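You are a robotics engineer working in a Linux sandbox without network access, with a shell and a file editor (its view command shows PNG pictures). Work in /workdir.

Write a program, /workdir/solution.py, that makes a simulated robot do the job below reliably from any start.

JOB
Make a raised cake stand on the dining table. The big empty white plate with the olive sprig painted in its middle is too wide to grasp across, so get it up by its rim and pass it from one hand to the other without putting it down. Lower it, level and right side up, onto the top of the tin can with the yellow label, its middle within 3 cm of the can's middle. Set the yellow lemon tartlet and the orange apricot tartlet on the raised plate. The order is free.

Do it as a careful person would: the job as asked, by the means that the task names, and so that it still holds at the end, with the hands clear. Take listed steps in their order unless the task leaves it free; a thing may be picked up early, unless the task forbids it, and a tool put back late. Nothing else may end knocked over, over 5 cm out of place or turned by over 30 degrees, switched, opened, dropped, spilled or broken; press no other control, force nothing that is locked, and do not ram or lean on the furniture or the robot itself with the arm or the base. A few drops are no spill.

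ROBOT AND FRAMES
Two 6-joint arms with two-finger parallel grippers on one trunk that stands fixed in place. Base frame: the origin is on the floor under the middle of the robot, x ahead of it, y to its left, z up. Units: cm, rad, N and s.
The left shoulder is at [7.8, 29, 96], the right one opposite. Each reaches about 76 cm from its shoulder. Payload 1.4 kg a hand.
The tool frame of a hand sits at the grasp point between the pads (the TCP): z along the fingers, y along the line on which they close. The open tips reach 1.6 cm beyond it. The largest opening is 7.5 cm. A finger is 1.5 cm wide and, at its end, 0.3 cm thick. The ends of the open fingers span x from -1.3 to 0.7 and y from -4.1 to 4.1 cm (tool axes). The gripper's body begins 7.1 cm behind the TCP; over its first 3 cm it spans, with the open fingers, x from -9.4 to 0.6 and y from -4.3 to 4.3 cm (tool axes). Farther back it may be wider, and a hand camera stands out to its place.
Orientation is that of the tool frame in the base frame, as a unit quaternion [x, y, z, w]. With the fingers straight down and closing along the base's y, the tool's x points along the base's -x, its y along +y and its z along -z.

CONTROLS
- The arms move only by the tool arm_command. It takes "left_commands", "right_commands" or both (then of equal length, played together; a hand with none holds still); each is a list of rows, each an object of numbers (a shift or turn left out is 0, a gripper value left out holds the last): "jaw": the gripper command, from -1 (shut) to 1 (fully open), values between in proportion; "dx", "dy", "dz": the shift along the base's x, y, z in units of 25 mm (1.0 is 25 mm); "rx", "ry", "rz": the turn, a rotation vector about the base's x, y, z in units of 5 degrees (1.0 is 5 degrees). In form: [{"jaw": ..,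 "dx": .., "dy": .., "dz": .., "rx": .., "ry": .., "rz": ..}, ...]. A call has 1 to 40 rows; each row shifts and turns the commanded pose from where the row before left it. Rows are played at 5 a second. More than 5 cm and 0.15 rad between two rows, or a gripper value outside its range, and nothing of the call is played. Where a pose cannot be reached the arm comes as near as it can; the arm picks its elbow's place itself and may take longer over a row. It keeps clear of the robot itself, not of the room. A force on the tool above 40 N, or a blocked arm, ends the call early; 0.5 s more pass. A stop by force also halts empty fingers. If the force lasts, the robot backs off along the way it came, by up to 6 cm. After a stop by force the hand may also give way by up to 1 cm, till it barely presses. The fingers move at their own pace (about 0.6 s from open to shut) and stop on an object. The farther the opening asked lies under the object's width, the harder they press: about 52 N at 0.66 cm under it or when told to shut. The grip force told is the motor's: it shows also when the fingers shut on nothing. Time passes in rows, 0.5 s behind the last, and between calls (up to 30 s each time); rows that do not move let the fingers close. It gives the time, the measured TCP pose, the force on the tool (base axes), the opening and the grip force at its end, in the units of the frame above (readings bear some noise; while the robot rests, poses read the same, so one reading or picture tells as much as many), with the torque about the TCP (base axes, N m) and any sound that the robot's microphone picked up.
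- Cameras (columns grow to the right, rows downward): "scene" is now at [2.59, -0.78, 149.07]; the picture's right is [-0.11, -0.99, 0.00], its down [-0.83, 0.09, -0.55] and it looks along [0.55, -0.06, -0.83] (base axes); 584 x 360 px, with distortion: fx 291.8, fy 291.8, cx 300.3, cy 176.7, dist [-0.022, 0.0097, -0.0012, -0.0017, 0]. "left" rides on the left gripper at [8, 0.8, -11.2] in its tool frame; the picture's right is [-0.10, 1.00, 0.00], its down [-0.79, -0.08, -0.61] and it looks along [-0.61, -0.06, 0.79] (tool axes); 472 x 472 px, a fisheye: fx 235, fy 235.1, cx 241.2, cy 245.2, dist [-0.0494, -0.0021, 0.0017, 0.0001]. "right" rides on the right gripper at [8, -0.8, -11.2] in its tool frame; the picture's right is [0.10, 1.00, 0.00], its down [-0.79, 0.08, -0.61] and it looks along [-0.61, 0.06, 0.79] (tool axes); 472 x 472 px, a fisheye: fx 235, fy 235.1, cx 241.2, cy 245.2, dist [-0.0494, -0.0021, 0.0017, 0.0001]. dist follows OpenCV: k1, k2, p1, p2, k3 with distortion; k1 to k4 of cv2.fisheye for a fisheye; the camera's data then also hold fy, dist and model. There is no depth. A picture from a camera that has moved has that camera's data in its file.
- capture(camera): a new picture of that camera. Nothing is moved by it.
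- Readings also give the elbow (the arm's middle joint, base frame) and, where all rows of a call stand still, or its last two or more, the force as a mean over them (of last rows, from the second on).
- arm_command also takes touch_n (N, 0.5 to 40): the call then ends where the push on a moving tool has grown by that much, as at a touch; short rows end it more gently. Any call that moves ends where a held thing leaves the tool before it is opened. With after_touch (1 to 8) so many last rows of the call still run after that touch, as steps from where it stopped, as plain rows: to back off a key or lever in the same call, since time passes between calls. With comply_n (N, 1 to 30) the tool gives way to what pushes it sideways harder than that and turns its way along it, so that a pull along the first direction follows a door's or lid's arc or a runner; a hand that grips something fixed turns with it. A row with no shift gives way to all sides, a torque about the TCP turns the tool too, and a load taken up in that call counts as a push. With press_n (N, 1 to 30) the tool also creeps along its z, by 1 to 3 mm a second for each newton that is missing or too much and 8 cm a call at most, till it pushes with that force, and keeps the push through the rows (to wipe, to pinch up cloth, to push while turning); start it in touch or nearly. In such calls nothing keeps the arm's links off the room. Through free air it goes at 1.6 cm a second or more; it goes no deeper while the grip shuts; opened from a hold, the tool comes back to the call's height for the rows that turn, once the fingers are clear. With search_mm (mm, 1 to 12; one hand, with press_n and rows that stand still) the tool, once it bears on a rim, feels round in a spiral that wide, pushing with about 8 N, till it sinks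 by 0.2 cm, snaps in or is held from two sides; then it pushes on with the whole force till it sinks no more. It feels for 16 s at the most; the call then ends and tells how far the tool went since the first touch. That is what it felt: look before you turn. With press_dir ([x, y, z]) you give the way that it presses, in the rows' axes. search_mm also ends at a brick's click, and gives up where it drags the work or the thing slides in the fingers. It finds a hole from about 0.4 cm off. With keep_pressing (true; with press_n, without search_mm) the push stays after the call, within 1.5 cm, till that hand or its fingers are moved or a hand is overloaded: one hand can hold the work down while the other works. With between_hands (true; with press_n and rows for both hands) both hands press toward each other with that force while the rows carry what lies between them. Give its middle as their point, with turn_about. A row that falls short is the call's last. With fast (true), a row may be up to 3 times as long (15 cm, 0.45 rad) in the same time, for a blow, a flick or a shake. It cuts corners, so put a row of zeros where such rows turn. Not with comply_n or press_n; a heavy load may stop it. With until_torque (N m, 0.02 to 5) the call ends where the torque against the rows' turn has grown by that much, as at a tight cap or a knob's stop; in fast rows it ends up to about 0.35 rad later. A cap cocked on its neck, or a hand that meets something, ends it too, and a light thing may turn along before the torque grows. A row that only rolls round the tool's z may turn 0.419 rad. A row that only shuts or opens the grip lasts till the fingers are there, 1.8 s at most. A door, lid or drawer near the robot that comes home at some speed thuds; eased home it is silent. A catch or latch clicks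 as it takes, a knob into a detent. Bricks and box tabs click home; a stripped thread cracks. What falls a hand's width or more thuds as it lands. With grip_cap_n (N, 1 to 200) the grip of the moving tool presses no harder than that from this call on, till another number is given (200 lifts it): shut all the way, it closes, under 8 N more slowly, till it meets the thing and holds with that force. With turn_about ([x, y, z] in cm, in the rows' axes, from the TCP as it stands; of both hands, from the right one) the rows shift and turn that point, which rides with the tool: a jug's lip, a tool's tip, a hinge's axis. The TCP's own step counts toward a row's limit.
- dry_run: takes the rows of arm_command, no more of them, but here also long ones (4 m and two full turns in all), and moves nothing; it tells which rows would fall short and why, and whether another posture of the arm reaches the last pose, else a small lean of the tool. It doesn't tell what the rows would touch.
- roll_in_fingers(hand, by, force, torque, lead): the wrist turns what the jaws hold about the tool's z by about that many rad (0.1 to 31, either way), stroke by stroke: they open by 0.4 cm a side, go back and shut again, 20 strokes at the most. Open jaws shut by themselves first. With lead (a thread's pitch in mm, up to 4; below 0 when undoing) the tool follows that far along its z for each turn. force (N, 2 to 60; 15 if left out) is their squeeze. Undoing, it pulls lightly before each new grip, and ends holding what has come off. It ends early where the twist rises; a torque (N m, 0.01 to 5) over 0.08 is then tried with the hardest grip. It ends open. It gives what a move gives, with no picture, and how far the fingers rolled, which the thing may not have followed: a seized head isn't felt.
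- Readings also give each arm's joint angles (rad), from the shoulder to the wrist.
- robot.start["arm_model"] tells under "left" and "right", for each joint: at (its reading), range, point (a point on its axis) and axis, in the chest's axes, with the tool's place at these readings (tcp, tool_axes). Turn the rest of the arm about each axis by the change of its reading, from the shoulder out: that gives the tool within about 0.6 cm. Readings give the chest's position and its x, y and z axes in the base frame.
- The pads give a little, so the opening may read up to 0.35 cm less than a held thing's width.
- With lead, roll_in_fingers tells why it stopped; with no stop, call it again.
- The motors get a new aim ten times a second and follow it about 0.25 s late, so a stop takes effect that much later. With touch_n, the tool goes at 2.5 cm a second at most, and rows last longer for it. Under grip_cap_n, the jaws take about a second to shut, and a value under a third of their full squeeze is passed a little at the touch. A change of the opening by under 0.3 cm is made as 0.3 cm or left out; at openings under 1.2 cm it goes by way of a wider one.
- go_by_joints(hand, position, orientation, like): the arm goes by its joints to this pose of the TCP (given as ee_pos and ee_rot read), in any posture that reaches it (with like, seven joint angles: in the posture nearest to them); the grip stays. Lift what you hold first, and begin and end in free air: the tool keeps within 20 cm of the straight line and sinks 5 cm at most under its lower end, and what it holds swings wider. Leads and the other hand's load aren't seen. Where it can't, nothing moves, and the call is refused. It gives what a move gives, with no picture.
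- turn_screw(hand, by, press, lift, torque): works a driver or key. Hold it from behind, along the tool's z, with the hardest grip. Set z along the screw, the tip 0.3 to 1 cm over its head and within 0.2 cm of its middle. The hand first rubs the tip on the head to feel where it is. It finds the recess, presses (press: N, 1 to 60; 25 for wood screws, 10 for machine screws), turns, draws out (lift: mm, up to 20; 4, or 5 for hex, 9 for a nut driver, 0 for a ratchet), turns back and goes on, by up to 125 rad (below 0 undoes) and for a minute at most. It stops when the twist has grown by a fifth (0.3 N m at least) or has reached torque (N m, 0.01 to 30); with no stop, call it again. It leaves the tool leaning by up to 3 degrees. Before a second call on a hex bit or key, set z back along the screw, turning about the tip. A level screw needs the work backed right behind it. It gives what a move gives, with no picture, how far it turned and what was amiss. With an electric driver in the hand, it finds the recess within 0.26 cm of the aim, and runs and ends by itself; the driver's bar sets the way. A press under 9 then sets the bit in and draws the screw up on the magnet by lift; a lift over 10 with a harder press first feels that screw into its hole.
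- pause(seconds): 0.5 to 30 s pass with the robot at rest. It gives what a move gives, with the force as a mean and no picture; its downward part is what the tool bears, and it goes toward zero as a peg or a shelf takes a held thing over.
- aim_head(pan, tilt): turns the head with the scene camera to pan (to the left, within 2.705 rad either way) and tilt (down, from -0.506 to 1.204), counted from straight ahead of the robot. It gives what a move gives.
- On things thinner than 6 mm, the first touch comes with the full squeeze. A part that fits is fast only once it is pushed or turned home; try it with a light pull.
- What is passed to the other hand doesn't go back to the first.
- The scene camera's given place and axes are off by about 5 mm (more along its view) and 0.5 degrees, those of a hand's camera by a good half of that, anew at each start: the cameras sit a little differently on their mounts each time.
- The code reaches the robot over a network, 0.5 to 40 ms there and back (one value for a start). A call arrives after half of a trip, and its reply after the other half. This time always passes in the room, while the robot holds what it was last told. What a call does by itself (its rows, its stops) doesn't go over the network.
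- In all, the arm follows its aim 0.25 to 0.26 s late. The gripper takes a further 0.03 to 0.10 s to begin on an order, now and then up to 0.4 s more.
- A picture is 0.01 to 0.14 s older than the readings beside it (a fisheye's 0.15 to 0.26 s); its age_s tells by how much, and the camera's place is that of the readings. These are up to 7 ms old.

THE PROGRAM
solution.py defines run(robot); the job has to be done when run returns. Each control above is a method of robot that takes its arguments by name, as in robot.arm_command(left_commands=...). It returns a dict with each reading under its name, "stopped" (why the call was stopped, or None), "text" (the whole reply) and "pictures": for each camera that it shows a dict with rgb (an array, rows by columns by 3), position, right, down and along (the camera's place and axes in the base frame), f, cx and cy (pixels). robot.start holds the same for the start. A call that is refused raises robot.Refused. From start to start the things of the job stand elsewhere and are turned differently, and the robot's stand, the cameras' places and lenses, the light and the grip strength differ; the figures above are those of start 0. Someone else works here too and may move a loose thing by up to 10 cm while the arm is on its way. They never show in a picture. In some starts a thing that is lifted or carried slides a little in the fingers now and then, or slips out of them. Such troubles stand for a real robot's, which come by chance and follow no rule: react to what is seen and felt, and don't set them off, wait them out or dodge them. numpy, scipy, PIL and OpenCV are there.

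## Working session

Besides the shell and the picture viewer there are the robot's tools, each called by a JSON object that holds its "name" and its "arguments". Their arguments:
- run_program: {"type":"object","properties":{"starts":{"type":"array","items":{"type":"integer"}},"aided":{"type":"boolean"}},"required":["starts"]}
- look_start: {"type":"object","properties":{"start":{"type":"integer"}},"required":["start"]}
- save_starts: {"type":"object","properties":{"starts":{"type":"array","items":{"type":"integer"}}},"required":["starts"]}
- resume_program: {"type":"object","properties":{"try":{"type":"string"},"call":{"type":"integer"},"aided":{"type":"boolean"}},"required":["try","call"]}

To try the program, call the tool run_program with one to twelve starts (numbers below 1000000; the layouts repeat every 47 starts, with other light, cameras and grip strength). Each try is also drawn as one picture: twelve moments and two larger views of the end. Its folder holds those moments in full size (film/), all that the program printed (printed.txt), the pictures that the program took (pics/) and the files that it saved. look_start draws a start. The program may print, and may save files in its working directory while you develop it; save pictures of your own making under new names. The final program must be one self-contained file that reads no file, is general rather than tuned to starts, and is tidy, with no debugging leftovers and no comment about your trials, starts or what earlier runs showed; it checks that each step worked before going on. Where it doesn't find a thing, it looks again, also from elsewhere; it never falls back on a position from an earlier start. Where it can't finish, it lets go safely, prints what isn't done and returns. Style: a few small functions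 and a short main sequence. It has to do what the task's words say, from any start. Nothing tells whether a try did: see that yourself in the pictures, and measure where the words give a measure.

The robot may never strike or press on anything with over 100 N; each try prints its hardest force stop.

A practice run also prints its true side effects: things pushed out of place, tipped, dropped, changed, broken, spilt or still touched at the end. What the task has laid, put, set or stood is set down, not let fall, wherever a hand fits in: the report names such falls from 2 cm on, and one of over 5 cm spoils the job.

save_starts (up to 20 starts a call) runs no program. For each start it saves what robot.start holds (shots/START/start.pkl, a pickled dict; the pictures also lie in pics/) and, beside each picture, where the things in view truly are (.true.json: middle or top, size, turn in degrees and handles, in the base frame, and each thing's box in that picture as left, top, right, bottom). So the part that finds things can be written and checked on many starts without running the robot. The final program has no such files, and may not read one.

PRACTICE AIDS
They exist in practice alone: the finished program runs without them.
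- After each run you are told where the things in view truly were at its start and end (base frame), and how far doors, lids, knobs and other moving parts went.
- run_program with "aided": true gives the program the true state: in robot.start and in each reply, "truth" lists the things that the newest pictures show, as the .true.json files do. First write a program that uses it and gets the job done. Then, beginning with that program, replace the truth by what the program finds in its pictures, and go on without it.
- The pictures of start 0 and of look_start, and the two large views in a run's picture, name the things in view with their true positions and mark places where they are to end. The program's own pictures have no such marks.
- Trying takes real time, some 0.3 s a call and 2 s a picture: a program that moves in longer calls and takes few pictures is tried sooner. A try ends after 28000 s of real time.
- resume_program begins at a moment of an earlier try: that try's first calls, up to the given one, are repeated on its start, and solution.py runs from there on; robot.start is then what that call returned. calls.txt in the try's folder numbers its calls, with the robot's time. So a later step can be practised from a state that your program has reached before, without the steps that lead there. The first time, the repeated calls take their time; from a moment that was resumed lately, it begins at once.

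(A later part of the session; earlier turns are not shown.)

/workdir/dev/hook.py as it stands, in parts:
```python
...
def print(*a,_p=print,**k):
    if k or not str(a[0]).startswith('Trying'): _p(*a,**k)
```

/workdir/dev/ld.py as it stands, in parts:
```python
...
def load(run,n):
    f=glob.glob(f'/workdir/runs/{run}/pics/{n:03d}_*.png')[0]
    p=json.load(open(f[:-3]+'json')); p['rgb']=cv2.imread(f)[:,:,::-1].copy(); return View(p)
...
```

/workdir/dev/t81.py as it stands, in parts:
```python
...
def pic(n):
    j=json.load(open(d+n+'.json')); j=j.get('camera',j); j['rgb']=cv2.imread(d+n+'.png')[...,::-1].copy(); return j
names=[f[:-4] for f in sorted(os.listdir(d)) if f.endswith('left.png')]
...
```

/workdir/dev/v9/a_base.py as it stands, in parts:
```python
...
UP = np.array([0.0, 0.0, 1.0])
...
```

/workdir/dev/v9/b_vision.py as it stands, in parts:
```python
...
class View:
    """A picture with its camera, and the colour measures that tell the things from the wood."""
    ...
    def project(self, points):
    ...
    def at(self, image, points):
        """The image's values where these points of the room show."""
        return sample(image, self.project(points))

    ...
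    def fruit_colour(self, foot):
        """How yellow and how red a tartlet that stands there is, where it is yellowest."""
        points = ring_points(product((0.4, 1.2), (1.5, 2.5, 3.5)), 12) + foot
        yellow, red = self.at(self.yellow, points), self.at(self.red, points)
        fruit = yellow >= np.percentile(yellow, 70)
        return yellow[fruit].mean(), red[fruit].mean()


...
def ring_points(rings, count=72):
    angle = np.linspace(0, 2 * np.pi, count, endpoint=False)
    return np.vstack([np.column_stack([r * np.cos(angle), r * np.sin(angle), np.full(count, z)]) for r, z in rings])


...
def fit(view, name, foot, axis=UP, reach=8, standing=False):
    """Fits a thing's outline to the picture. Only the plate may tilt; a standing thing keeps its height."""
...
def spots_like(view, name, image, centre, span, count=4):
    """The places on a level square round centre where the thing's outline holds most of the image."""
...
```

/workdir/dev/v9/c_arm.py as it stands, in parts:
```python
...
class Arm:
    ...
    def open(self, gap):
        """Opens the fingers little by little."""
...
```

```bash
cd /workdir && cat src/d_task.py; cat dev/t81.py; cat dev/off.py; cat build.sh
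```

```text
# ---------------------------------------------------------------- planning

LEVEL_PITCH = deg(12)                           # fingers that hold the rim at this pitch hold the plate level
RIM_GRIP = (9.7, 1.0)                           # where they hold it: distance from its middle, height over its foot
SHALLOW = 9.9                                   # fingertips farther than this from its middle are about to lose it
SCOOP = dict(pitch=deg(19), roll=deg(87))       # the lower finger lies almost flat, with only its tip on the table
WAIST = {"lemon": 1.4, "apricot": 2.75}         # the height at which a tartlet is held
NIP_DEPTH = 0.3                                 # and how far beyond the grasp point
LEMON_FORCE = 4.5                               # the firm tartlet is held by force, so that the fingers follow it
APRICOT_GAP = 4.23                              # the soft one gives way to any force and is held by its width
HELD_GAPS = (3.8, 4.43)                         # the opening lies between these when the fingers have hold of either
CAN_HEIGHT = SHAPES["can"][-1, 1]
CARRY_HEIGHT = CAN_HEIGHT + 5.5
WAITING_HEIGHT = CARRY_HEIGHT + 4               # a held plate sinks by that much when a call is stopped
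STATION = (52, -6)                              # both hands reach a plate that is held over this place
ASIDE = {"left": (48, 25), "right": (53, -28)}  # here a held plate is out of the way
OFF_CENTRE = 2.2                                # the plate's middle has to be this near to the can's
MOST_TRIES, MOST_ROUNDS = 5, 16                 # for picking up one thing, and for the whole job
PLATE_UNDONE = "the plate is not on the middle of the can"


def rim_pose(arm, plate, heading, distance=RIM_GRIP[0], height=RIM_GRIP[1], pitch=LEVEL_PITCH, roll=deg(90)):
    """The hand at the plate's rim, one finger over the other."""
    lean = tipping(plate.axis)
    return (plate.foot + lean @ (height * UP - distance * bearing(heading)),
            lean @ grip_frame(heading, pitch, -arm.side * roll))


def tartlet_pose(name, foot, axes):
    """The hand round a tartlet, with the fingertips just clear of what it stands on."""
    return backed((foot + WAIST[name] * UP, axes), NIP_DEPTH)


def backed(pose, distance):
    """A pose farther back along the fingers."""
    return pose[0] - distance * pose[1][:, 2], pose[1]


def over(pose, height):
    """A pose on the slanted way down to a tartlet."""
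    return pose[0] + height * (UP - 0.3 * unit(pose[1][:, 2] * [1, 1, 0])), pose[1]


def clearance(pose, gap, things):
    """The least room between the hand, taken as a set of balls, and the things (name: foot)."""
    balls = [(-4.4, 0, -12.5, 3.3), (-4.4, 0, -17, 4), (*Arm.CAMERA, 2), (4, 0, -12, 1.2)]
    for side in (1, -1):
        balls += [(-2, 2 * side, -8.5, 2.8), (-7, 2 * side, -8.5, 2.8)]
        balls += [(x, side * (gap / 2 + y), z, r) for x, y, z, r in (
            (-0.3, 0.3, 0.8, 0.9), (-0.5, 0.7, -2, 1.3), (-3.5, 0.7, -2.5, 1.3),
            (-1, 1.2, -5.5, 1.9), (-4.4, 1.2, -5.5, 1.9), (-7.6, 1.2, -6.5, 1.9))]
    balls = np.array(balls)
    middles, room = pose[0] + balls[:, :3] @ pose[1].T, np.inf
    for name, foot in things.items():
        beside = np.linalg.norm((middles - foot)[:, :2], axis=1) - SHAPES[name][:, 0].max()
        above = middles[:, 2] - foot[2] - SHAPES[name][-1, 1]
        room = min(room, (np.hypot(np.maximum(beside, 0), np.maximum(above, 0)) - balls[:, 3]).min())
    return room


def in_the_way(plate, arm, pose):
    """Whether a plate that is held up comes near the arm when that reaches for this pose."""
    wrist = backed(pose, arm.HAND)[0]
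    return min(apart(plate.foot, point) for point in (*np.linspace(arm.base, wrist), *np.linspace(wrist, pose[0]))) < 22


def holding_heading(arm, foot):
    """The heading at which the arm easily holds a level plate there and lets go, without its wrist jutting out."""
    def merit(heading):
        grip = rim_pose(arm, level_at(foot), heading)
        ease, jut = arm.ease(grip, backed(grip, 7)), arm.side * (backed(grip, 28)[0] - arm.base)[1]
        return min(ease, 0.4) + 0.2 * ease - 0.012 * max(jut, 0)
    return max(direction(arm.base, foot) - arm.side * deg(np.arange(-10, 60, 2.5)), key=merit)


def scooping_heading(arm, plate, things):
    """The heading at which the arm gets under the rim most easily, clear of the things near it."""
    def merit(heading):
        way = [rim_pose(arm, plate, heading, *stop, **SCOOP) for stop in ((16.5, 9), (15, 2.3), (9, 2.3))]
        lifted = [rim_pose(arm, plate, heading, height=height) for height in (5, 12)]
        return arm.ease(*way, *lifted) + 0.1 * min(4, *(clearance(pose, 3, things) for pose in way))
    return max(direction(arm.base, plate.foot) - arm.side * deg(np.arange(-20, 70, 2.5)), key=merit)


def tartlet_grip(arm, name, foot, things):
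    """The hand's pose and opening with which it reaches a tartlet and keeps clear of the things near it."""
    straight = direction(arm.base, foot)

    def merit(choice):
        heading, pitch, gap = choice
        grip = tartlet_pose(name, foot, grip_frame(heading, pitch))
        room = min(clearance(over(grip, height), gap, things) for height in (0, 5))
        return (0.5 * min(room, 3) + 1.5 * min(room, 1) + 10 * min(arm.ease(grip, over(grip, 10)), 0.2) + 0.4 * gap
                - 0.3 * abs(heading - straight) - 2 * abs(pitch - deg(44)))
    pitches = deg(np.arange(38 if name == "lemon" else 32, 47, 2))     # flatter, the camera meets the table
    heading, pitch, gap = max(product(straight + deg(np.arange(-60, 61, 6)), pitches, (7.5, 6.3)), key=merit)
    return tartlet_pose(name, foot, grip_frame(heading, pitch)), gap


def free_place(plate, axes, others):
    """A place on the plate's flat floor, counted from its foot, where the fingers clear the other tartlet."""
    heading = direction(np.zeros(3), axes[:, 2])
    places = [4.4 * bearing(heading + deg(angle)) for angle in (110, -135, 135, -110, 80, -80, 180, 0)]

    def merit(place):
        room = clearance((plate.foot + place + 3.2 * UP, axes), 5.8, others)
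        return min([room, 0.5] + [apart(plate.foot + place, foot) - 5 for foot in others.values()])
    return max(places, key=merit) + PLATE_FLOOR * UP


# ---------------------------------------------------------------- the job

class Job:
    """The steps. Each does nothing if it is not needed, and raises Trouble if it does not work out."""

    def __init__(self, robot):
        self.robot, self.readings = robot, dict(robot.start)
        self.left, self.right = Arm(robot, "left", self.readings), Arm(robot, "right", self.readings)
        self.table, self.pan = DINING_HEIGHT, None
        self.can = None             # the can, as last seen
        self.rest = None            # where the plate lay
        self.plate_grip = None      # the plate in the axes of the hand that holds it
        self.picked_at = None       # the pose in which the held tartlet was taken
        self.slipping = False       # the right hand holds too little of the rim
        self.passed = False         # the plate has gone from hand to hand
        self.tries = dict.fromkeys(SHAPES, 0)
        for arm in (self.left, self.right):
            arm.look()

    # -- looking

    def look(self, pan=0.0):
        if pan != self.pan:
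            self.robot.aim_head(pan=pan, tilt=0.95)
            self.pan = pan
        return View(self.robot.capture(camera="scene")["pictures"]["scene"])

    def search(self, finder, what):
        """Looks ahead and, if that shows nothing, to both sides."""
        for pan in (0.0, -0.4, 0.4):
            view = self.look(pan)
            seen = finder(view)
            if seen:
                return seen, view
        raise Trouble(f"the {what} is not to be seen")

    def above(self, place, height=0.0):
        return np.array([place[0], place[1], self.table + height])

    def spot_can(self, view, plate=None):
        """Notes where the can stands, unless the held plate hides part of it."""
        can = find_can(view, self.above((60, 0)), 38)
        if not can or plate and any(covered(view, "plate", plate, can.foot + p) for p in ring_points(SHAPES["can"], 8)):
            return None
        self.can = can
        return can

    def obstacles(self):
        return {"can": self.can.foot} if self.can else {}

    def raised_plate(self, view):
        """The plate, if it lies on the can. Its height then tells more exactly how far off the can stands."""
        plate = self.can and find_plate(view, self.can.foot + CAN_HEIGHT * UP, 6)
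        if not plate or abs(plate.foot[2] - self.can.foot[2] - CAN_HEIGHT) > 2.5 or tilt(plate.axis) > deg(5):
            return None
        self.table, sight = plate.foot[2] - CAN_HEIGHT, self.can.foot + CAN_HEIGHT / 2 * UP - view.place
        self.can = level_at(self.can.foot + sight * (self.table - self.can.foot[2]) / sight[2])
        return plate

    def held_plate(self, arm, view=None):
        """The plate as the head camera sees it in this hand."""
        (position, axes), view = arm.pose, view or self.look()
        foot = position + axes @ self.plate_grip.foot
        plate = fit(view, "plate", foot, axes @ self.plate_grip.axis, reach=12)
        if arm.gap < 0.1 or plate.quality < 0.35 or np.linalg.norm(plate.foot - foot) > 5:
            raise Trouble(f"the plate is not to be seen in the {arm.name} hand")
        self.note_grip(arm, plate)
        self.slipping = (arm is self.right and self.tries["plate"] < MOST_TRIES
                         and not finger_reaches(view, plate, position, SHALLOW))
        return plate

    def note_grip(self, arm, plate):
        position, axes = arm.pose
        arm.load = "plate"
        self.plate_grip = Seen((plate.foot - position) @ axes, plate.axis @ axes, plate.quality)

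    @staticmethod
    def plate_from(arm, near, again=False):
        """The plate as this hand's camera sees it, which makes up for the errors of the arm's readings.

        When it looks again and little of the outline shows, what it saw before stands.
        """
        view, (off, lean) = arm.look(), (4, deg(5)) if again else (6, deg(10))
        starts = [(0, 7), (0, 22)] if again else [(0, 7), *product((0, 2.5, -2.5), (44, 22))]
        fits = [fit(view, "plate", near.foot + rise * UP, near.axis, reach) for rise, reach in starts]
        likely = [seen for seen in fits if seen.quality > 0.45 and np.linalg.norm(seen.foot - near.foot) < off
                  and seen.axis @ near.axis > np.cos(lean)]
        if not likely:
            raise Trouble(f"the plate is not where the {arm.name} hand expects it")
        best = max(likely, key=lambda seen: seen.quality)
        return near if again and best.quality < 0.6 else best

    @staticmethod
    def still_holds(arm):
        """Whether the hand's load is between its fingers. A softly held tartlet may be seen but not felt."""
        if arm.load not in TARTLETS:
            return arm.load == "plate" and arm.gap > 0.1
        middle = backed(arm.pose, -NIP_DEPTH)[0]
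        return arm.gap > HELD_GAPS[0] and (arm.squeeze > 0.4 or tartlet_shows(arm.look(), middle))

    # -- the plate

    def carry(self, arm, foot):
        """Brings the held plate to this place, in stages after each of which it is levelled anew."""
        heading, plate = holding_heading(arm, foot), self.held_plate(arm)
        stages = int(apart(plate.foot, foot) / 15) + 1
        for share in [*1 / np.arange(stages, 0, -1), 1, 1]:
            if self.slipping or tilt(plate.axis) < deg(1.7) and np.linalg.norm(plate.foot - foot) < 0.9:
                break
            (position, axes), middle = arm.pose, self.plate_grip.foot
            spin = turn(share * (heading - direction(position, plate.foot)) * UP) @ tipping(plate.axis).T
            goal = plate.foot + (foot - plate.foot) * [share, share, 1] + spin @ (position - plate.foot), spin @ axes
            arm.line(*moved(goal, arm.sag(arm.pose, middle) - arm.sag(goal, middle)), speed=9)
            plate = self.held_plate(arm)
        if tilt(plate.axis) > deg(6) or np.linalg.norm(plate.foot - foot) > 2.5:
            raise Trouble("the plate is slipping" if self.slipping else "the plate does not get to its place")
        return plate

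    def pinch(self, arm, plate):
        arm.shut()
        if not 0.1 < arm.gap < 1:
            raise Trouble(f"the {arm.name} hand missed the rim")
        self.note_grip(arm, plate)

    def scoop(self, arm, seen):
        """Puts the lower finger under the rim, lays it on the table and slides it in deep."""
        heading = scooping_heading(arm, seen, self.obstacles())
        at = lambda distance, height: rim_pose(arm, plate, heading, distance, height, **SCOOP)
        plate = seen
        arm.swing(*at(16.5, 9), gap=3.0)
        for distance, height in ((15.5, 5), (14.8, 2.8)):
            plate = self.plate_from(arm, plate, again=plate is not seen)
            arm.settle(*at(distance, height))
        plate = self.plate_from(arm, plate, again=True)
        arm.line(*at(10.2, 2.8), speed=3)
        arm.shift((at(10.2, 1.3)[0] - arm.pose[0]) * UP, speed=3)
        for _ in range(3):
            plate = self.plate_from(arm, plate, again=True)
            if apart(plate.foot, arm.pose[0]) < 10.2:
                break
            arm.slide((at(9.0, 2)[0] - arm.pose[0]) * [1, 1, 0])
        if apart(plate.foot, arm.pose[0]) > 11:
            raise Trouble("the finger does not get under the rim")
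        self.pinch(arm, plate)

    def take_rim(self, arm, seen):
        """Takes the rim of a plate that is off the table."""
        heading, plate = holding_heading(arm, seen.foot), seen
        arm.swing(*rim_pose(arm, plate, heading, 18, 14), gap=5.5)
        for distance, height in ((16, 10), (16, 7)):
            plate = self.plate_from(arm, plate, again=plate is not seen)
            arm.settle(*rim_pose(arm, plate, heading, distance, height))
        grip = rim_pose(arm, self.plate_from(arm, plate, again=True), heading)
        arm.settle(*backed(grip, 6), speed=5)
        arm.settle(*grip, speed=4)
        self.pinch(arm, seen)

    def hoist(self, arm, foot):
        """Takes up the weight of the plate that is pinched there, and brings it up to carrying height."""
        position, axes = arm.pose
        heading = direction(np.zeros(3), axes[:, 2])
        levelling = turn((LEVEL_PITCH + np.arcsin(axes[2, 2])) * bearing(heading + np.pi / 2))
        lifted = position + 6 * UP - 1.5 * bearing(heading), levelling @ axes
        arm.line(*moved(lifted, -arm.sag(lifted, self.plate_grip.foot)), speed=6)
        self.note_grip(arm, level_at(arm.pose[0] + RIM_GRIP[0] * bearing(heading) - 2 * UP))
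        self.carry(arm, self.above(foot, CARRY_HEIGHT))

    def lay_down(self, arm):
        """Lays the plate on the table where it was, as far as the arm reaches there."""
        if self.left.load in TARTLETS:
            self.raise_tartlet()
        spot = self.rest + max(apart(self.rest, arm.base) - 80, 0) * bearing(direction(self.rest, arm.base))
        heading = scooping_heading(arm, level_at(spot), self.obstacles())
        position, axes = rim_pose(arm, level_at(spot), heading, **SCOOP)
        slid = (position + axes @ self.plate_grip.foot - spot) * [1, 1, 0]
        if apart(arm.pose[0], position - slid) > 5:
            arm.line(*rim_pose(arm, level_at(spot - slid + CARRY_HEIGHT * UP), heading), speed=9)
        arm.line(position - slid, axes, speed=4)
        self.withdraw(arm)

    def lift_plate(self):
        if self.slipping and self.right.load and self.left.load != "plate":
            self.lay_down(self.right)
        if "plate" in (self.left.load, self.right.load):
            return
        raised = self.passed and self.raised_plate(self.look())
        if not raised:
            seen, view = self.search(lambda view: find_plate(view, self.above((55, -10)), 50), "plate")
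            self.table, self.rest, self.passed = seen.foot[2], seen.foot, False
            self.spot_can(view)
            self.tries["plate"] += 1
            self.scoop(self.right, seen)
            self.hoist(self.right, seen.foot)
        elif apart(raised.foot, self.can.foot) > OFF_CENTRE:
            self.take_rim(self.left, raised)
            self.hoist(self.left, raised.foot)

    def hand_over(self):
        giver, taker = self.right, self.left
        if giver.load != "plate":
            return
        if taker.load != "plate":
            self.take_rim(taker, self.carry(giver, self.above(STATION, CARRY_HEIGHT)))
        plate = self.held_plate(taker)
        sags = [arm.sag(arm.pose, (plate.foot - arm.pose[0]) @ arm.pose[1]) for arm in (taker, giver)]
        self.readings.update(self.robot.arm_command(left_commands=rows_for(-sags[0], 10),
                                                    right_commands=rows_for(sags[1], 10)))
        self.held_plate(taker)
        self.passed = True
        self.withdraw(giver)

    def can_is_below(self, arm, height):
        """Whether the hand's camera sees the can under the middle of the level plate, held at this height."""
        position, axes = arm.pose
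        lean = axes @ grip_frame(0, LEVEL_PITCH, -arm.side * deg(90)).T
        foot = position + lean @ [RIM_GRIP[0], 0, -height - RIM_GRIP[1]]
        can = fit(arm.look(), "can", foot, lean @ UP, reach=20)
        return can.quality > 0.4 and apart(can.foot, foot) < OFF_CENTRE

    def lower_onto_can(self, arm, unmoved):
        """Lowers the plate onto the can's place. Unless the can is known to stay there, it watches it meanwhile."""
        top = self.above(self.can.foot, CAN_HEIGHT)
        self.carry(arm, self.above(top, CARRY_HEIGHT))
        plate = self.carry(arm, top + 2.5 * UP)
        if unmoved or self.can_is_below(arm, plate.foot[2] - self.table):
            arm.shift(top - plate.foot, speed=2)
            if unmoved or self.can_is_below(arm, CAN_HEIGHT):
                return True
        self.carry(arm, self.above(top, CARRY_HEIGHT))
        return False

    def set_on_can(self):
        arm, unmoved = self.left, False
        if arm.load != "plate":
            return
        for _ in range(4):
            before = self.can
            if before and self.lower_onto_can(arm, unmoved):
                unloading = arm.sag(arm.pose, self.plate_grip.foot) * [0.4, 0.4, 1, 1, 1, 1]
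                arm.command(rows_for(unloading, 12))
                return self.withdraw(arm)
            plate = self.carry(arm, self.above(ASIDE["left"], CARRY_HEIGHT))
            self.search(lambda view: self.spot_can(view, plate), "can")
            unmoved = before and apart(before.foot, self.can.foot) < 1.2
        raise Trouble("the can does not stay in one place")

    # -- the tartlets

    def tartlets_on_table(self):
        view = self.look()
        plate = self.held_plate(self.right, view)
        self.spot_can(view, plate)
        found = [find_tartlet(view, name, self.above((58, 8)), 36, can=self.can, plate=plate) for name in TARTLETS]
        return {name: seen.foot for name, seen in zip(TARTLETS, found) if seen}

    def spot_tartlet(self, name):
        """Where a tartlet stands, and what around it. If the head camera fails, the left hand's camera looks."""
        arm, found, doubtful = self.left, self.tartlets_on_table(), self.tries[name] == 3
        if name not in found or doubtful:
            self.carry(self.right, self.above(ASIDE["right"], CARRY_HEIGHT))
            found = self.tartlets_on_table()
        foot, things = found.pop(name, None), self.obstacles()
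        if foot is not None and not doubtful:
            return foot, {**found, **things}
        for x, y, heading in ((50, 24, -35), (42, 8, 0), (45, 30, 10)):
            arm.swing(self.above((x, y), 23), grip_frame(deg(heading), deg(50)), gap=7.5)
            seen = find_tartlet(arm.look(), name, self.above((x, y)) + 10 * bearing(deg(heading)), 24, can=self.can)
            if seen:
                return self.above(seen.foot), {**found, **things}
        raise Trouble(f"the {name} tartlet is not to be seen")

    @staticmethod
    def close_on(arm, name):
        """Takes hold of a tartlet without denting it."""
        if name == "apricot":
            arm.nip(APRICOT_GAP)
        else:
            arm.shut(LEMON_FORCE)
        if not HELD_GAPS[0] <= arm.gap <= HELD_GAPS[1]:
            raise Trouble(f"the fingers get no hold on the {name} tartlet")
        arm.load = name

    def pick_tartlet(self, name):
        arm = self.left
        self.tries[name] += 1
        foot, things = self.spot_tartlet(name)
        grip, gap = tartlet_grip(arm, name, foot, things)
        plate = self.held_plate(self.right)
        waiting = self.above(ASIDE["right"] if in_the_way(plate, arm, grip) else plate.foot, WAITING_HEIGHT)
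        self.carry(self.right, waiting)
        arm.swing(*arm.within_reach(over(grip, 18)), gap=gap)
        for height, leeway in ((11, 6), (5, 3)):
            arm.settle(*arm.within_reach(over(grip, height)))
            seen = find_tartlet(arm.look(), name, foot, 4.8)
            if not seen or np.linalg.norm(seen.foot - foot) > leeway:
                raise Trouble(f"the {name} tartlet is not where it was")
            foot, grip = seen.foot, tartlet_pose(name, seen.foot, grip[1])
        if apart(grip[0], arm.within_reach(grip)[0]) > 1.8:
            raise Trouble(f"the {name} tartlet is out of reach")
        arm.settle(*arm.within_reach(grip), speed=5)
        if arm.pose[0][2] > grip[0][2] + 0.2 and arm.force[2] < 5:      # still too high, and not on the table
            arm.shift((grip[0] - arm.pose[0]) * UP, speed=3)
        self.close_on(arm, name)
        self.picked_at = grip
        self.carry(self.right, waiting)

    def raise_tartlet(self):
        """Takes the held tartlet up to beside the station, and gives the hand's axes for serving it."""
        arm, heading, axes = self.left, direction(self.left.base, STATION), self.picked_at[1]
        if arm.pose[0][2] < self.table + 12:
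            arm.line(*over(self.picked_at, 17), speed=8)
        if not self.still_holds(arm):
            raise Trouble(f"the {arm.load} tartlet is not in the hand")
        axes = turn((heading - direction(np.zeros(3), axes[:, 2])) * UP) @ axes
        arm.line(self.above(STATION, CARRY_HEIGHT + 10) - 22 * bearing(heading - 0.4), axes, speed=14)
        return axes

    def place_tartlet(self):
        arm, axes = self.left, self.raise_tartlet()
        plate = self.carry(self.right, self.above(STATION, CARRY_HEIGHT))
        place = free_place(plate, axes, tartlets_on(self.look(), plate))
        near_side = plate.foot - 5 * unit(axes[:, 2] * [1, 1, 0])       # from over it, the whole plate shows
        arm.settle(*over(tartlet_pose(arm.load, near_side, axes), 9))
        plate = self.plate_from(arm, plate)
        set_down = tartlet_pose(arm.load, plate.foot + tipping(plate.axis) @ place, axes)
        arm.settle(*over(set_down, 3))
        arm.settle(*over(set_down, -0.1), speed=3)
        self.withdraw(arm)

    def serve(self, name):
        """Sets a tartlet on the plate that the right hand holds."""
        while self.right.load == "plate" and self.left.load != "plate":
            if not self.left.load:
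                view = self.look()
                if name in tartlets_on(view, self.held_plate(self.right, view)) or self.tries[name] >= MOST_TRIES:
                    return
                self.pick_tartlet(name)
            self.place_tartlet()

    # -- clearing up

    def withdraw(self, arm):
        """Opens the hand, takes it away from whatever it was at and parks it."""
        position, axes = arm.pose
        if apart(position, arm.base) > 28 or position[2] < arm.base[2]:
            if axes[2, 2] < -0.45:
                arm.open(5.8)
            else:
                arm.open(3 if position[2] < self.table + 6 else 5)
                arm.line(*backed(arm.pose, 8), speed=5)
            rise = max(self.table + CARRY_HEIGHT + 10 - arm.pose[0][2], 0)
            arm.line(*over(arm.pose, rise), speed=8)
        arm.load = None
        arm.park()

    def clear_hands(self):
        """Takes away each hand that holds nothing, or no longer does."""
        self.readings.update(self.robot.pause(seconds=1))
        for arm in (self.left, self.right):
            if not self.still_holds(arm):
                self.withdraw(arm)

    def put_back(self):
        """Sets whatever the hands still hold down on the table."""
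        self.clear_hands()
        if self.left.load == self.right.load == "plate":
            self.withdraw(self.left)
        for arm in (self.right, self.left):
            if arm.load == "plate":
                self.lay_down(arm)
            elif arm.load:
                arm.line(*over(self.picked_at, 17))
                arm.settle(*self.picked_at, speed=5)
                self.withdraw(arm)

    def shortcomings(self):
        """What the head camera shows to be undone."""
        view = self.look()
        plate = self.raised_plate(view)
        served = tartlets_on(view, plate) if plate else {}
        undone = [] if plate and apart(plate.foot, self.can.foot) <= OFF_CENTRE else [PLATE_UNDONE]
        return undone + [f"the {name} tartlet is not on the raised plate" for name in TARTLETS if name not in served]


def run(robot):
    job = Job(robot)
    for _ in range(MOST_ROUNDS):
        try:
            job.clear_hands()
            job.lift_plate()
            for name in TARTLETS:
                job.serve(name)
            job.hand_over()
            job.set_on_can()
            if PLATE_UNDONE not in job.shortcomings():
                break
        except (Trouble, robot.Refused) as trouble:
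            print("Trying again:", trouble)
    else:
        with suppress(Trouble, robot.Refused):
            job.put_back()
    undone = job.shortcomings()
    print("Not done: " + "; ".join(undone) if undone else "Done.")
from off import *
import json,os
d='/workdir/runs/080_start3015/pics/'
def pic(n):
    j=json.load(open(d+n+'.json')); j=j.get('camera',j); j['rgb']=cv2.imread(d+n+'.png')[...,::-1].copy(); return j
names=[f[:-4] for f in sorted(os.listdir(d)) if f.endswith('left.png')]
ims=[]; c=np.array([70.8,17.3,77.])
if __name__=='__main__':
  for n in names[7:14]:
    p=pic(n); v=View(p)
    sp=spots_like(v,'apricot',v.yellow,c,4.8,count=3)
    fs=[fit(v,'apricot',f,reach=15) for f in [c]+[f for f,s in sp[:1]]]
    print(n,[(f,round(float(s),2)) for f,s in sp[:2]],[(e.foot,round(float(e.quality),2),np.round(v.fruit_colour(e.foot),2).tolist()) for e in fs])
    ims.append(label(p['rgb'],n))
  v=View(pic(names[7])); L=np.repeat((np.clip(v.likeness('apricot',c),0,1)*255).astype(np.uint8)[...,None],3,2)
  mont([ims[0],L,ims[2]],3)
import sys; sys.path.insert(0,'/workdir/dev')
from mont import *
exec(''.join(open(f'/workdir/src/{n}.py').read() for n in ('a_base','b_vision','c_arm','d_task')))
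np.set_printoptions(precision=1, suppress=True, linewidth=200)
_r={'chest position':[0,0,96]}
Lf,Rt=Arm(None,'left',_r),Arm(None,'right',_r)
#!/bin/sh
cd /workdir; cat src/a_base.py src/b_vision.py src/c_arm.py src/d_task.py > solution.py
[ "$1" = final ] || cat dev/hook.py >> solution.py
python3 -c "import ast;ast.parse(open('/workdir/solution.py').read())"
```

```bash
cd /workdir && ls runs | wc -l; ls runs | tail -30; ls runs/080_start3015 runs/080_start3015/pics | head -40; cat runs/080_start3015/printed.txt; ls shots | wc -l; ls dev; nproc; cat dev/mont.py; cat dev/hook.py
```

```text
256
078_start2076
078_start2077
078_start2078
078_start2087
078_start2099
078_start2121
079_start3001
079_start3002
079_start3003
079_start3004
079_start3005
079_start3006
079_start3007
079_start3008
079_start3009
079_start3010
079_start3011
079_start3012
080_start3013
080_start3014
080_start3015
080_start3016
080_start3017
080_start3018
080_start3019
080_start3020
080_start3021
080_start3022
080_start3023
080_start3048
runs/080_start3015:
calls.txt
film
film.png
pics
printed.txt
solution.py

runs/080_start3015/pics:
000_left.json
000_left.png
000_right.json
000_right.png
000_scene.json
000_scene.png
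001_left.json
001_left.png
002_right.json
002_right.png
008_scene.json
008_scene.png
010_right.json
010_right.png
014_right.json
014_right.png
016_right.json
016_right.png
020_right.json
020_right.png
022_right.json
022_right.png
026_scene.json
026_scene.png
028_scene.json
028_scene.png
030_scene.json
030_scene.png
031_scene.json
031_scene.png
032_scene.json
Trying again: the fingers get no hold on the lemon tartlet
Trying again: the apricot tartlet is not where it was
Trying again: the apricot tartlet is not where it was
Trying again: the apricot tartlet is not to be seen
Trying again: the apricot tartlet is not where it was
Trying again: the apricot tartlet is not where it was
Not done: the apricot tartlet is not on the raised plate
47
calls.py
cam.py
crop.py
e2.py
e3.py
e4.py
e5.py
e6.py
e7.py
final1.py
grips.sh
hook.py
hue.pkl
ik.py
inhand.py
kin.py
lay.py
ld.py
lib.py
lib2.py
lib3.py
m0.png
m1.png
m2.png
m3.png
m4.png
m5.png
mont.py
nips.sh
off.py
old
pics.py
plate.py
pset.py
rep.py
show.py
sub.py
sum.sh
summ.py
t1.py
t10.py
t11.py
t12.py
t13.py
t14.py
t15.py
t16.py
t17.py
t18.py
t19.py
t2.py
t20.py
t21.py
t22.py
t23.py
t24.py
t25.py
t3.py
t30.py
t31.py
t32.py
t33.py
t34.py
t4.py
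t40.py
t41.py
t42.py
t43.py
t44.py
t45.py
t46.py
t47.py
t48.py
t49.py
t5.py
t50.py
t51.py
t52.py
t6.py
t60.py
t61.py
t62.py
t63.py
t64.py
t65.py
t66.py
t67.py
t68.py
t7.py
t70.py
t71.py
t72.py
t73.py
t74.py
t75.py
t76.py
t77.py
t78.py
t79.py
t8.py
t80.py
t81.py
t9.py
tset.py
tv.py
tv2.py
tv3.py
v.png
v1.png
v2a
v2b
v3
v4
v5
v6
v7
v8
v9
x.sh
x1.py
x10.py
x11.py
x12.py
x13.py
x14.py
x2.py
x3.py
x4.py
x5.py
x6.py
x7.py
x8.py
x9.py
2
import sys,pickle,cv2,numpy as np,glob
def load(run):
    f=glob.glob(f'/workdir/runs/{run}*/**/shots.pkl',recursive=True)
    return pickle.load(open(f[0],'rb'))
def mont(ims,cols,path='/workdir/dev/v.png'):
    H=max(i.shape[0] for i in ims); W=max(i.shape[1] for i in ims)
    rows=(len(ims)+cols-1)//cols
    m=np.zeros((rows*H,cols*W,3),np.uint8)
    for k,i in enumerate(ims): m[k//cols*H:k//cols*H+i.shape[0],k%cols*W:k%cols*W+i.shape[1]]=i
    cv2.imwrite(path,m[...,::-1])
def label(im,t):
    im=np.ascontiguousarray(im.copy()); cv2.putText(im,t,(4,14),0,.5,(0,0,0),3); cv2.putText(im,t,(4,14),0,.5,(0,255,255),1); return im
if __name__=='__main__':
    S=load(sys.argv[1]); idx=[int(a) for a in sys.argv[2:]] or range(len(S))
    ims=[]
    for i in idx:
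        s=S[i]; im=s['pic']['rgb']
        if s['cam']=='scene': im=im[:,56:528]
        ims.append(label(im,f"{i} {s['cam']} {s['tag']}"))
    mont(ims,3)


# ======== dev hook
import sys as _sys, pickle as _pickle, traceback as _tb
np.set_printoptions(precision=1, suppress=True, linewidth=200)
_LOG=open('log.txt','w'); _SHOTS=[]; _T={}
def _log(*a): print(*a,file=_LOG,flush=True)
def _who():
    f=_sys._getframe(2); out=[]
    while f:
        if type(f.f_locals.get('self')).__name__=='Job' and f.f_code.co_name not in('look','<lambda>','held_plate'): out.append(f'{f.f_code.co_name}:{f.f_lineno}')
        f=f.f_back
    return '<'.join(out[:2])
def _hpr(R):
    z=R[:,2]; h=np.arctan2(z[1],z[0]); p=-np.arcsin(z[2]); F=grip_frame(h,p)
    return np.degrees([h,p,np.arctan2(R[:,0]@F[:,1],R[:,0]@F[:,0])]).round().astype(int)
class _Spy:
    def __init__(s,r): s._r=r; s.start=r.start; s.Refused=r.Refused; s.n=0; s.last=r.start
    def __getattr__(s,name):
        def f(**k):
            r=getattr(s._r,name)(**k); s.n+=1
            tr=''
            for t in r.get('truth') or []:
                if 'centre' in t and t['name'][:3] in('din','lem','apr','can'):
                    new=(tuple(t['centre']),t.get('tilt')); key=t['name'][:3]
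                    if _T.get(key)!=new and name=='capture': tr+=f" [{key} {np.array(t['centre'])-[0,0,dict(din=.9,lem=1.6,apr=2.3,can=5.75)[key]]} {t.get('tilt')}]"; _T[key]=new
            if name=='capture':
                _SHOTS.append(dict(tag=f'#{s.n} '+_who(),cam=k['camera'],pic=r['pictures'][k['camera']],truth=r.get('truth'),state={a:b for a,b in s.last.items() if a not in('pictures','text','truth')}))
                _log(f"#{s.n} {_who()} PIC{len(_SHOTS)-1} {k['camera']}{tr}")
            elif name=='arm_command':
                s.last=r; h='left' if 'left_commands' in k else 'right'
                _log(f"#{s.n} {_who()} t{r['clock']:.0f} {h[0]} {np.array(r[h+'_ee_pos'])} {_hpr(Rotation.from_quat(r[h+'_ee_rot']).as_matrix())} F{np.array(r[h+'_wrist_force']).round().astype(int)} g{r[h+'_finger_gap']} {r[h+'_grip_force']:.0f}N {r['stopped'] or ''}" +''.join(' NOTE '+l[:260] for l in r['text'].split('\n') if l.strip() and not l.startswith(('clock','left_','right_','chest','head pan','stopped in')) and 'joints allow' not in l))
            return r
        return f
_fit=fit
def fit(view,name,*a,**k):
    s=_fit(view,name,*a,**k); _log(f'      fit {name} {s.foot} ax{np.degrees(s.axis[:2])} q{s.quality:.2f}')
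    if _SHOTS: _SHOTS[-1].setdefault('fits',[]).append((name,tuple(s),a,k))
    return s
_ton=tartlets_on
def tartlets_on(view,plate):
    r=_ton(view,plate); _log('      on plate',list(r),[round(float(x[1]),2) for x in spots_like(view,"apricot",view.yellow,plate.foot+PLATE_FLOOR*UP,10,count=3)]); return r
_Trouble=Trouble.__init__
def _ti(s,*a): _log('!!!! TROUBLE',*a); Exception.__init__(s,*a)
Trouble.__init__=_ti
_run=run
def run(robot):
    try: _run(_Spy(robot))
    except Trouble as e: print('uncaught',e)
    finally: _pickle.dump(_SHOTS,open('shots.pkl','wb'))

def print(*a,_p=print,**k):
    if k or not str(a[0]).startswith('Trying'): _p(*a,**k)
```

```bash
cd /workdir && ls runs/*/shots.pkl | wc -l; ls runs/*/shots.pkl | cut -d/ -f2 | cut -d_ -f1 | uniq -c; du -sh runs; df -h /workdir /tmp; ls runs/078_start2076; python3 - <<'E'
import pickle
S=pickle.load(open('/workdir/runs/078_start2076/shots.pkl','rb'))
for s in S: print(s['tag'],s['cam'])
print([s for s in S if 'pick_t' in s['tag'] and s['cam']=='left'][0]['truth'])
E
ls shots/0 shots/0/pics; cat shots/0/pics/*left.true.json | head -50
```

```text
209
      1 005
      1 006
      1 007
      1 008
     12 009
      1 011
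      1 012
      1 013
      1 014
      1 015
      6 016
      1 019
      1 020
      1 021
      1 022
      6 023
      5 024
      1 025
      1 026
      1 027
      1 028
      1 029
     11 030
      1 031
      1 032
      1 033
      1 034
      1 035
      1 036
      1 037
      1 038
      1 039
      1 040
      1 041
      1 042
      1 043
      7 044
      1 045
      4 046
      3 047
      1 049
      1 050
      1 051
      1 052
      6 053
      1 054
      1 055
     12 056
     12 057
      1 058
     12 059
      1 060
      1 061
      1 062
      1 063
     12 064
     12 065
      1 066
      1 067
      1 068
      1 069
     12 070
      1 071
     12 072
      1 073
      1 074
      1 075
      1 076
      1 077
     12 078
11G	runs
Filesystem      Size  Used Avail Use% Mounted on
/dev/vda        252G   13G   69G  17% /
/dev/vda        252G   13G   69G  17% /
calls.txt
film
film.png
log.txt
pics
printed.txt
shots.pkl
solution.py
#1 __init__:627 left
#2 __init__:627 right
#8 search:640<lift_plate:797 scene
#10 scoop:741<lift_plate:801 right
#13 scoop:741<lift_plate:801 right
#15 scoop:743<lift_plate:801 right
#18 scoop:747<lift_plate:801 right
#20 scoop:747<lift_plate:801 right
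#23 carry:714<hoist:775 scene
#25 carry:723<hoist:775 scene
#27 carry:723<hoist:775 scene
#28 serve:942 scene
#29 tartlets_on_table:859<spot_tartlet:867 scene
#30 pick_tartlet:897<serve:945 scene
#31 carry:714<pick_tartlet:899 scene
#33 carry:723<pick_tartlet:899 scene
#35 carry:723<pick_tartlet:899 scene
#38 pick_tartlet:903<serve:945 left
#41 pick_tartlet:903<serve:945 left
#44 carry:714<pick_tartlet:914 scene
#47 carry:714<place_tartlet:929 scene
#49 carry:723<place_tartlet:929 scene
#51 carry:723<place_tartlet:929 scene
#53 carry:723<place_tartlet:929 scene
#54 place_tartlet:930<serve:946 scene
#57 place_tartlet:933<serve:946 left
#65 serve:942 scene
#66 serve:942 scene
#67 tartlets_on_table:859<spot_tartlet:867 scene
#68 pick_tartlet:897<serve:945 scene
#69 carry:714<pick_tartlet:899 scene
#71 carry:723<pick_tartlet:899 scene
#73 carry:723<pick_tartlet:899 scene
#77 pick_tartlet:903<serve:945 left
#80 pick_tartlet:903<serve:945 left
#86 carry:714<pick_tartlet:914 scene
#88 carry:723<pick_tartlet:914 scene
#90 carry:723<pick_tartlet:914 scene
#93 carry:714<place_tartlet:929 scene
#95 carry:723<place_tartlet:929 scene
#97 carry:723<place_tartlet:929 scene
#98 place_tartlet:930<serve:946 scene
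#101 place_tartlet:933<serve:946 left
#109 serve:942 scene
#110 carry:714<hand_over:812 scene
#112 take_rim:760<hand_over:812 left
#115 take_rim:760<hand_over:812 left
#118 take_rim:762<hand_over:812 left
#123 hand_over:813 scene
#125 hand_over:817 scene
#130 carry:714<lower_onto_can:832 scene
#132 carry:723<lower_onto_can:832 scene
#134 carry:723<lower_onto_can:832 scene
#136 carry:723<lower_onto_can:832 scene
#137 carry:714<lower_onto_can:833 scene
#139 carry:723<lower_onto_can:833 scene
#141 carry:723<lower_onto_can:833 scene
#142 can_is_below:826<lower_onto_can:834 left
#144 can_is_below:826<lower_onto_can:836 left
#150 shortcomings:986 scene
#151 shortcomings:986 scene
[{'name': 'dinner plate', 'centre': [52.9, -37.2, 98.3], 'size': [25.0, 23.8, 1.8], 'yaw': 58.0, 'tilt': 0, 'foot_top_z': [97.3, 99.2]}, {'name': 'can of fruit', 'centre': [59.4, -7.2, 82.2], 'size': [8.5, 8.5, 11.5], 'yaw': -124.0, 'tilt': 0, 'foot_top_z': [76.5, 88.0]}, {'name': 'lemon tartlet', 'centre': [59.8, 20.3, 78.1], 'size': [4.6, 4.6, 3.2], 'yaw': 28.0, 'tilt': 0, 'foot_top_z': [76.5, 79.7]}, {'name': 'apricot tartlet', 'centre': [68.3, 17.5, 78.8], 'size': [4.6, 4.6, 4.6], 'yaw': -19.0, 'tilt': 0, 'foot_top_z': [76.5, 81.1]}, {'name': 'wire napkin holder', 'centre': [83.0, 39.5, 81.1], 'size': [18.6, 18.6, 9.2], 'yaw': 166.0, 'tilt': 0, 'foot_top_z': [76.5, 85.7]}, {'name': 'white napkin', 'centre': [83.0, 39.4, 77.8], 'corners': [[88.3, 30.5, 77.7], [92.3, 45.0, 77.7], [77.3, 48.4, 78.0], [73.8, 33.9, 77.7]], 'top_z': 78.5, 'own_corners': [[92.3, 45.0, 77.7], [91.7, 45.2, 77.8], [91.7, 44.7, 77.9], [91.8, 44.5, 78.0]], 'lies_open': 0.27}, {'name': 'flower jug', 'centre': [95.1, 24.6, 86.6], 'size': [17.9, 13.3, 20.1], 'yaw': 130.0, 'tilt': 0, 'foot_top_z': [76.5, 96.6], 'handles': [[90.2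, 30.5, 90.5]]}, {'name': 'flower bunch', 'centre': [96.9, 22.5, 101.9], 'size': [32.1, 22.9, 49.7], 'yaw': 180.0, 'tilt': 0, 'foot_top_z': [77.1, 126.8]}]
shots/0:
pics
start.pkl

shots/0/pics:
000_left.json
000_left.png
000_left.true.json
000_right.json
000_right.png
000_right.true.json
000_scene.json
000_scene.png
000_scene.true.json
{"time_s": 0.0, "things": [{"name": "dinner plate", "centre": [52.2, -34.7, 77.4], "size": [25.0, 23.8, 1.8], "yaw": -82.0, "tilt": 0, "foot_top_z": [76.5, 78.3], "box": [35, 248, 108, 319]}, {"name": "can of fruit", "centre": [62.4, -13.1, 82.2], "size": [8.5, 8.5, 11.5], "yaw": 16.0, "tilt": 0, "foot_top_z": [76.5, 88.0], "box": [118, 330, 140, 351]}, {"name": "lemon tartlet", "centre": [47.2, 20.0, 78.1], "size": [4.6, 4.6, 3.2], "yaw": -136.0, "tilt": 0, "foot_top_z": [76.5, 79.7], "box": [268, 229, 294, 252]}, {"name": "apricot tartlet", "centre": [70.9, 23.1, 78.8], "size": [4.6, 4.6, 4.6], "yaw": -56.0, "tilt": 0, "foot_top_z": [76.5, 81.1], "box": [288, 307, 306, 318]}]}
```

```bash
cd /workdir/dev && cat > t82.py <<'E'
from off import *
import json,os
D=[]
for f in sorted(glob.glob('/workdir/runs/*/shots.pkl')):
    run=f.split('/')[-2]
    if int(run[:3])<30: continue
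    try: S=pickle.load(open(f,'rb'))
    except Exception as e: continue
    for i,s in enumerate(S):
        if s['cam']=='left' and 'tartlet' in s['tag'].split('<')[0] and 'place' not in s['tag'].split('<')[0] and 'raise' not in s['tag'].split('<')[0] and s.get('truth'):
            T={t['name'].split()[0]:np.array(t['centre'])-[0,0,t['size'][2]/2] for t in s['truth'] if 'tartlet' in t['name'] and t.get('tilt',0)<5}
            D.append(dict(run=run,i=i,pic=s['pic'],T=T,tag=s['tag'],state=s.get('state')))
print(len(D),len({d['run'] for d in D}))
pickle.dump(D,open('/tmp/tart.pkl','wb'))
E
time python3 t82.py
```

```text
635 127
real	0m4.902s
user	0m1.321s
sys	0m2.614s
```

{"name": "save_starts", "arguments": {"starts": [3015,5001,5002,5003,5004,5005,5006,5007,5008,5009,5010,5011,5012,5013,5014,5015,5016,5017,5018,5019]}}

```text
shots/3015: start.pkl, pics/000_scene.true.json, pics/000_right.true.json, pics/000_left.true.json
shots/5001: start.pkl, pics/000_scene.true.json, pics/000_right.true.json, pics/000_left.true.json
shots/5002: start.pkl, pics/000_scene.true.json, pics/000_right.true.json, pics/000_left.true.json
shots/5003: start.pkl, pics/000_scene.true.json, pics/000_right.true.json, pics/000_left.true.json
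shots/5004: start.pkl, pics/000_scene.true.json, pics/000_right.true.json, pics/000_left.true.json
shots/5005: start.pkl, pics/000_scene.true.json, pics/000_right.true.json, pics/000_left.true.json
shots/5006: start.pkl, pics/000_scene.true.json, pics/000_right.true.json, pics/000_left.true.json
shots/5007: start.pkl, pics/000_scene.true.json, pics/000_right.true.json, pics/000_left.true.json
shots/5008: start.pkl, pics/000_scene.true.json, pics/000_right.true.json, pics/000_left.true.json
shots/5009: start.pkl, pics/000_scene.true.json, pics/000_right.true.json, pics/000_left.true.json
shots/5010: start.pkl, pics/000_scene.true.json, pics/000_right.true.json, pics/000_left.true.json
shots/5011: start.pkl, pics/000_scene.true.json, pics/000_right.true.json, pics/000_left.true.json
shots/5012: start.pkl, pics/000_scene.true.json, pics/000_right.true.json, pics/000_left.true.json
shots/5013: start.pkl, pics/000_scene.true.json, pics/000_right.true.json, pics/000_left.true.json
shots/5014: start.pkl, pics/000_scene.true.json, pics/000_right.true.json, pics/000_left.true.json
shots/5015: start.pkl, pics/000_scene.true.json, pics/000_right.true.json, pics/000_left.true.json
shots/5016: start.pkl, pics/000_scene.true.json, pics/000_right.true.json, pics/000_left.true.json
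shots/5017: start.pkl, pics/000_scene.true.json, pics/000_right.true.json, pics/000_left.true.json
shots/5018: start.pkl, pics/000_scene.true.json, pics/000_right.true.json, pics/000_left.true.json
shots/5019: start.pkl, pics/000_scene.true.json, pics/000_right.true.json, pics/000_left.true.json
```

```bash
cd /workdir/dev && cat > t83.py <<'E'
from off import *
import json,os
D=pickle.load(open('/tmp/tart.pkl','rb'))
# add unaided 3015 pictures
from t81 import pic,names
tr=json.load(open('/workdir/shots/3015/pics/000_scene.true.json'))['things']
T={t['name'].split()[0]:np.array(t['centre'])-[0,0,t['size'][2]/2] for t in tr if 'tartlet' in t['name']}
print(T,names)
R=[]
def meas(d):
    v=View(d['pic'])
    for k,foot in d['T'].items():
        if foot[2]>80: continue
        px=v.project(foot+2*UP); dist=np.linalg.norm(foot-v.place)
        if dist>45 or np.hypot(*(px-v.centre))>200: continue
        sp=spots_like(v,k,v.yellow,foot,3.2,count=1)
        fs=sorted([fit(v,k,f,reach=15) for f in [foot]+[f for f,s in sp]],key=lambda s:-s.quality)
        s=fs[0]
        if s.quality<0.35: continue
        around=ring_points([(r,0) for r in (4.5,5.5,7)])+s.foot
        pts=ring_points(product((0.4,1.2),(1.5,2.5,3.5)),12)+s.foot
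        y=v.at(v.yellow,pts); rgb=v.at(v.rgb,pts)[y>=np.percentile(y,70)].mean(0)
        o='lemon' if k=='apricot' else 'apricot'
        so=max([fit(v,o,f,reach=15) for f in [foot]+[f for f,_ in sp]],key=lambda s:s.quality)
        R.append(dict(run=d['run'],i=d['i'],k=k,dist=dist,q=s.quality,qo=so.quality,dzo=so.foot[2]-foot[2],dz=s.foot[2]-foot[2],col=v.fruit_colour(s.foot),colo=v.fruit_colour(so.foot),rgb=rgb,wood=np.median(v.at(v.rgb,around),0),gy=np.median(v.at(v.yellow,around)),gr=np.median(v.at(v.red,around))))
for n in names[1:14]: meas(dict(run='080_3015',i=n,pic=pic(n),T=T))
seen={}
for d in D:
    st=d['run'].split('start')[1]
    if seen.setdefault(st,d['run'])==d['run']: meas(d)
pickle.dump(R,open('/tmp/col.pkl','wb')); print(len(R))
E
time python3 t83.py
```

```text
{'lemon': array([54.9, 26.6, 76.5]), 'apricot': array([70.8, 17.3, 76.5])} ['000_left', '001_left', '042_left', '046_left', '063_left', '067_left', '084_left', '108_left', '122_left', '139_left', '142_left', '144_left', '159_left', '172_left', '189_left', '191_left', '193_left', '217_left', '219_left']
723
real	3m29.213s
user	3m26.275s
sys	0m2.135s
```

```bash
cd /workdir/dev && cat > t84.py <<'E'
import pickle,numpy as np
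import matplotlib; matplotlib.use('Agg'); import matplotlib.pyplot as plt
R=pickle.load(open('/tmp/col.pkl','rb'))
f,a=plt.subplots(2,3,figsize=(15,9)); a=a.ravel()
for k,c in (('lemon','g'),('apricot','r')):
    X=[r for r in R if r['k']==k]
    g=lambda fn:[fn(r) for r in X]
    a[0].scatter(g(lambda r:r['col'][0]),g(lambda r:r['col'][1]),c=c,s=6); a[0].set_title('yellow vs red')
    a[1].scatter(g(lambda r:r['wood'][0]),g(lambda r:r['col'][0]-r['col'][1]),c=c,s=6); a[1].set_title('woodR vs y-r')
    a[2].scatter(g(lambda r:r['col'][0]-r['gy']),g(lambda r:r['col'][1]-r['gr']),c=c,s=6); a[2].set_title('relative')
    a[3].scatter(g(lambda r:r['rgb'][1]),g(lambda r:r['col'][0]-r['col'][1]),c=c,s=6); a[3].set_title('G vs y-r')
    a[4].scatter(g(lambda r:r['q']),g(lambda r:r['qo']),c=c,s=6); a[4].set_title('q vs other')
    a[5].scatter(g(lambda r:r['dz']),g(lambda r:r['dzo']),c=c,s=6); a[5].set_title('dz vs other')
plt.tight_layout(); plt.savefig('v.png',dpi=80)
E
python3 t84.py
```

```text
Traceback (most recent call last):
  File "/workdir/dev/t84.py", line 2, in <module>
    import matplotlib; matplotlib.use('Agg'); import matplotlib.pyplot as plt
    ^^^^^^^^^^^^^^^^^
ModuleNotFoundError: No module named 'matplotlib'
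```

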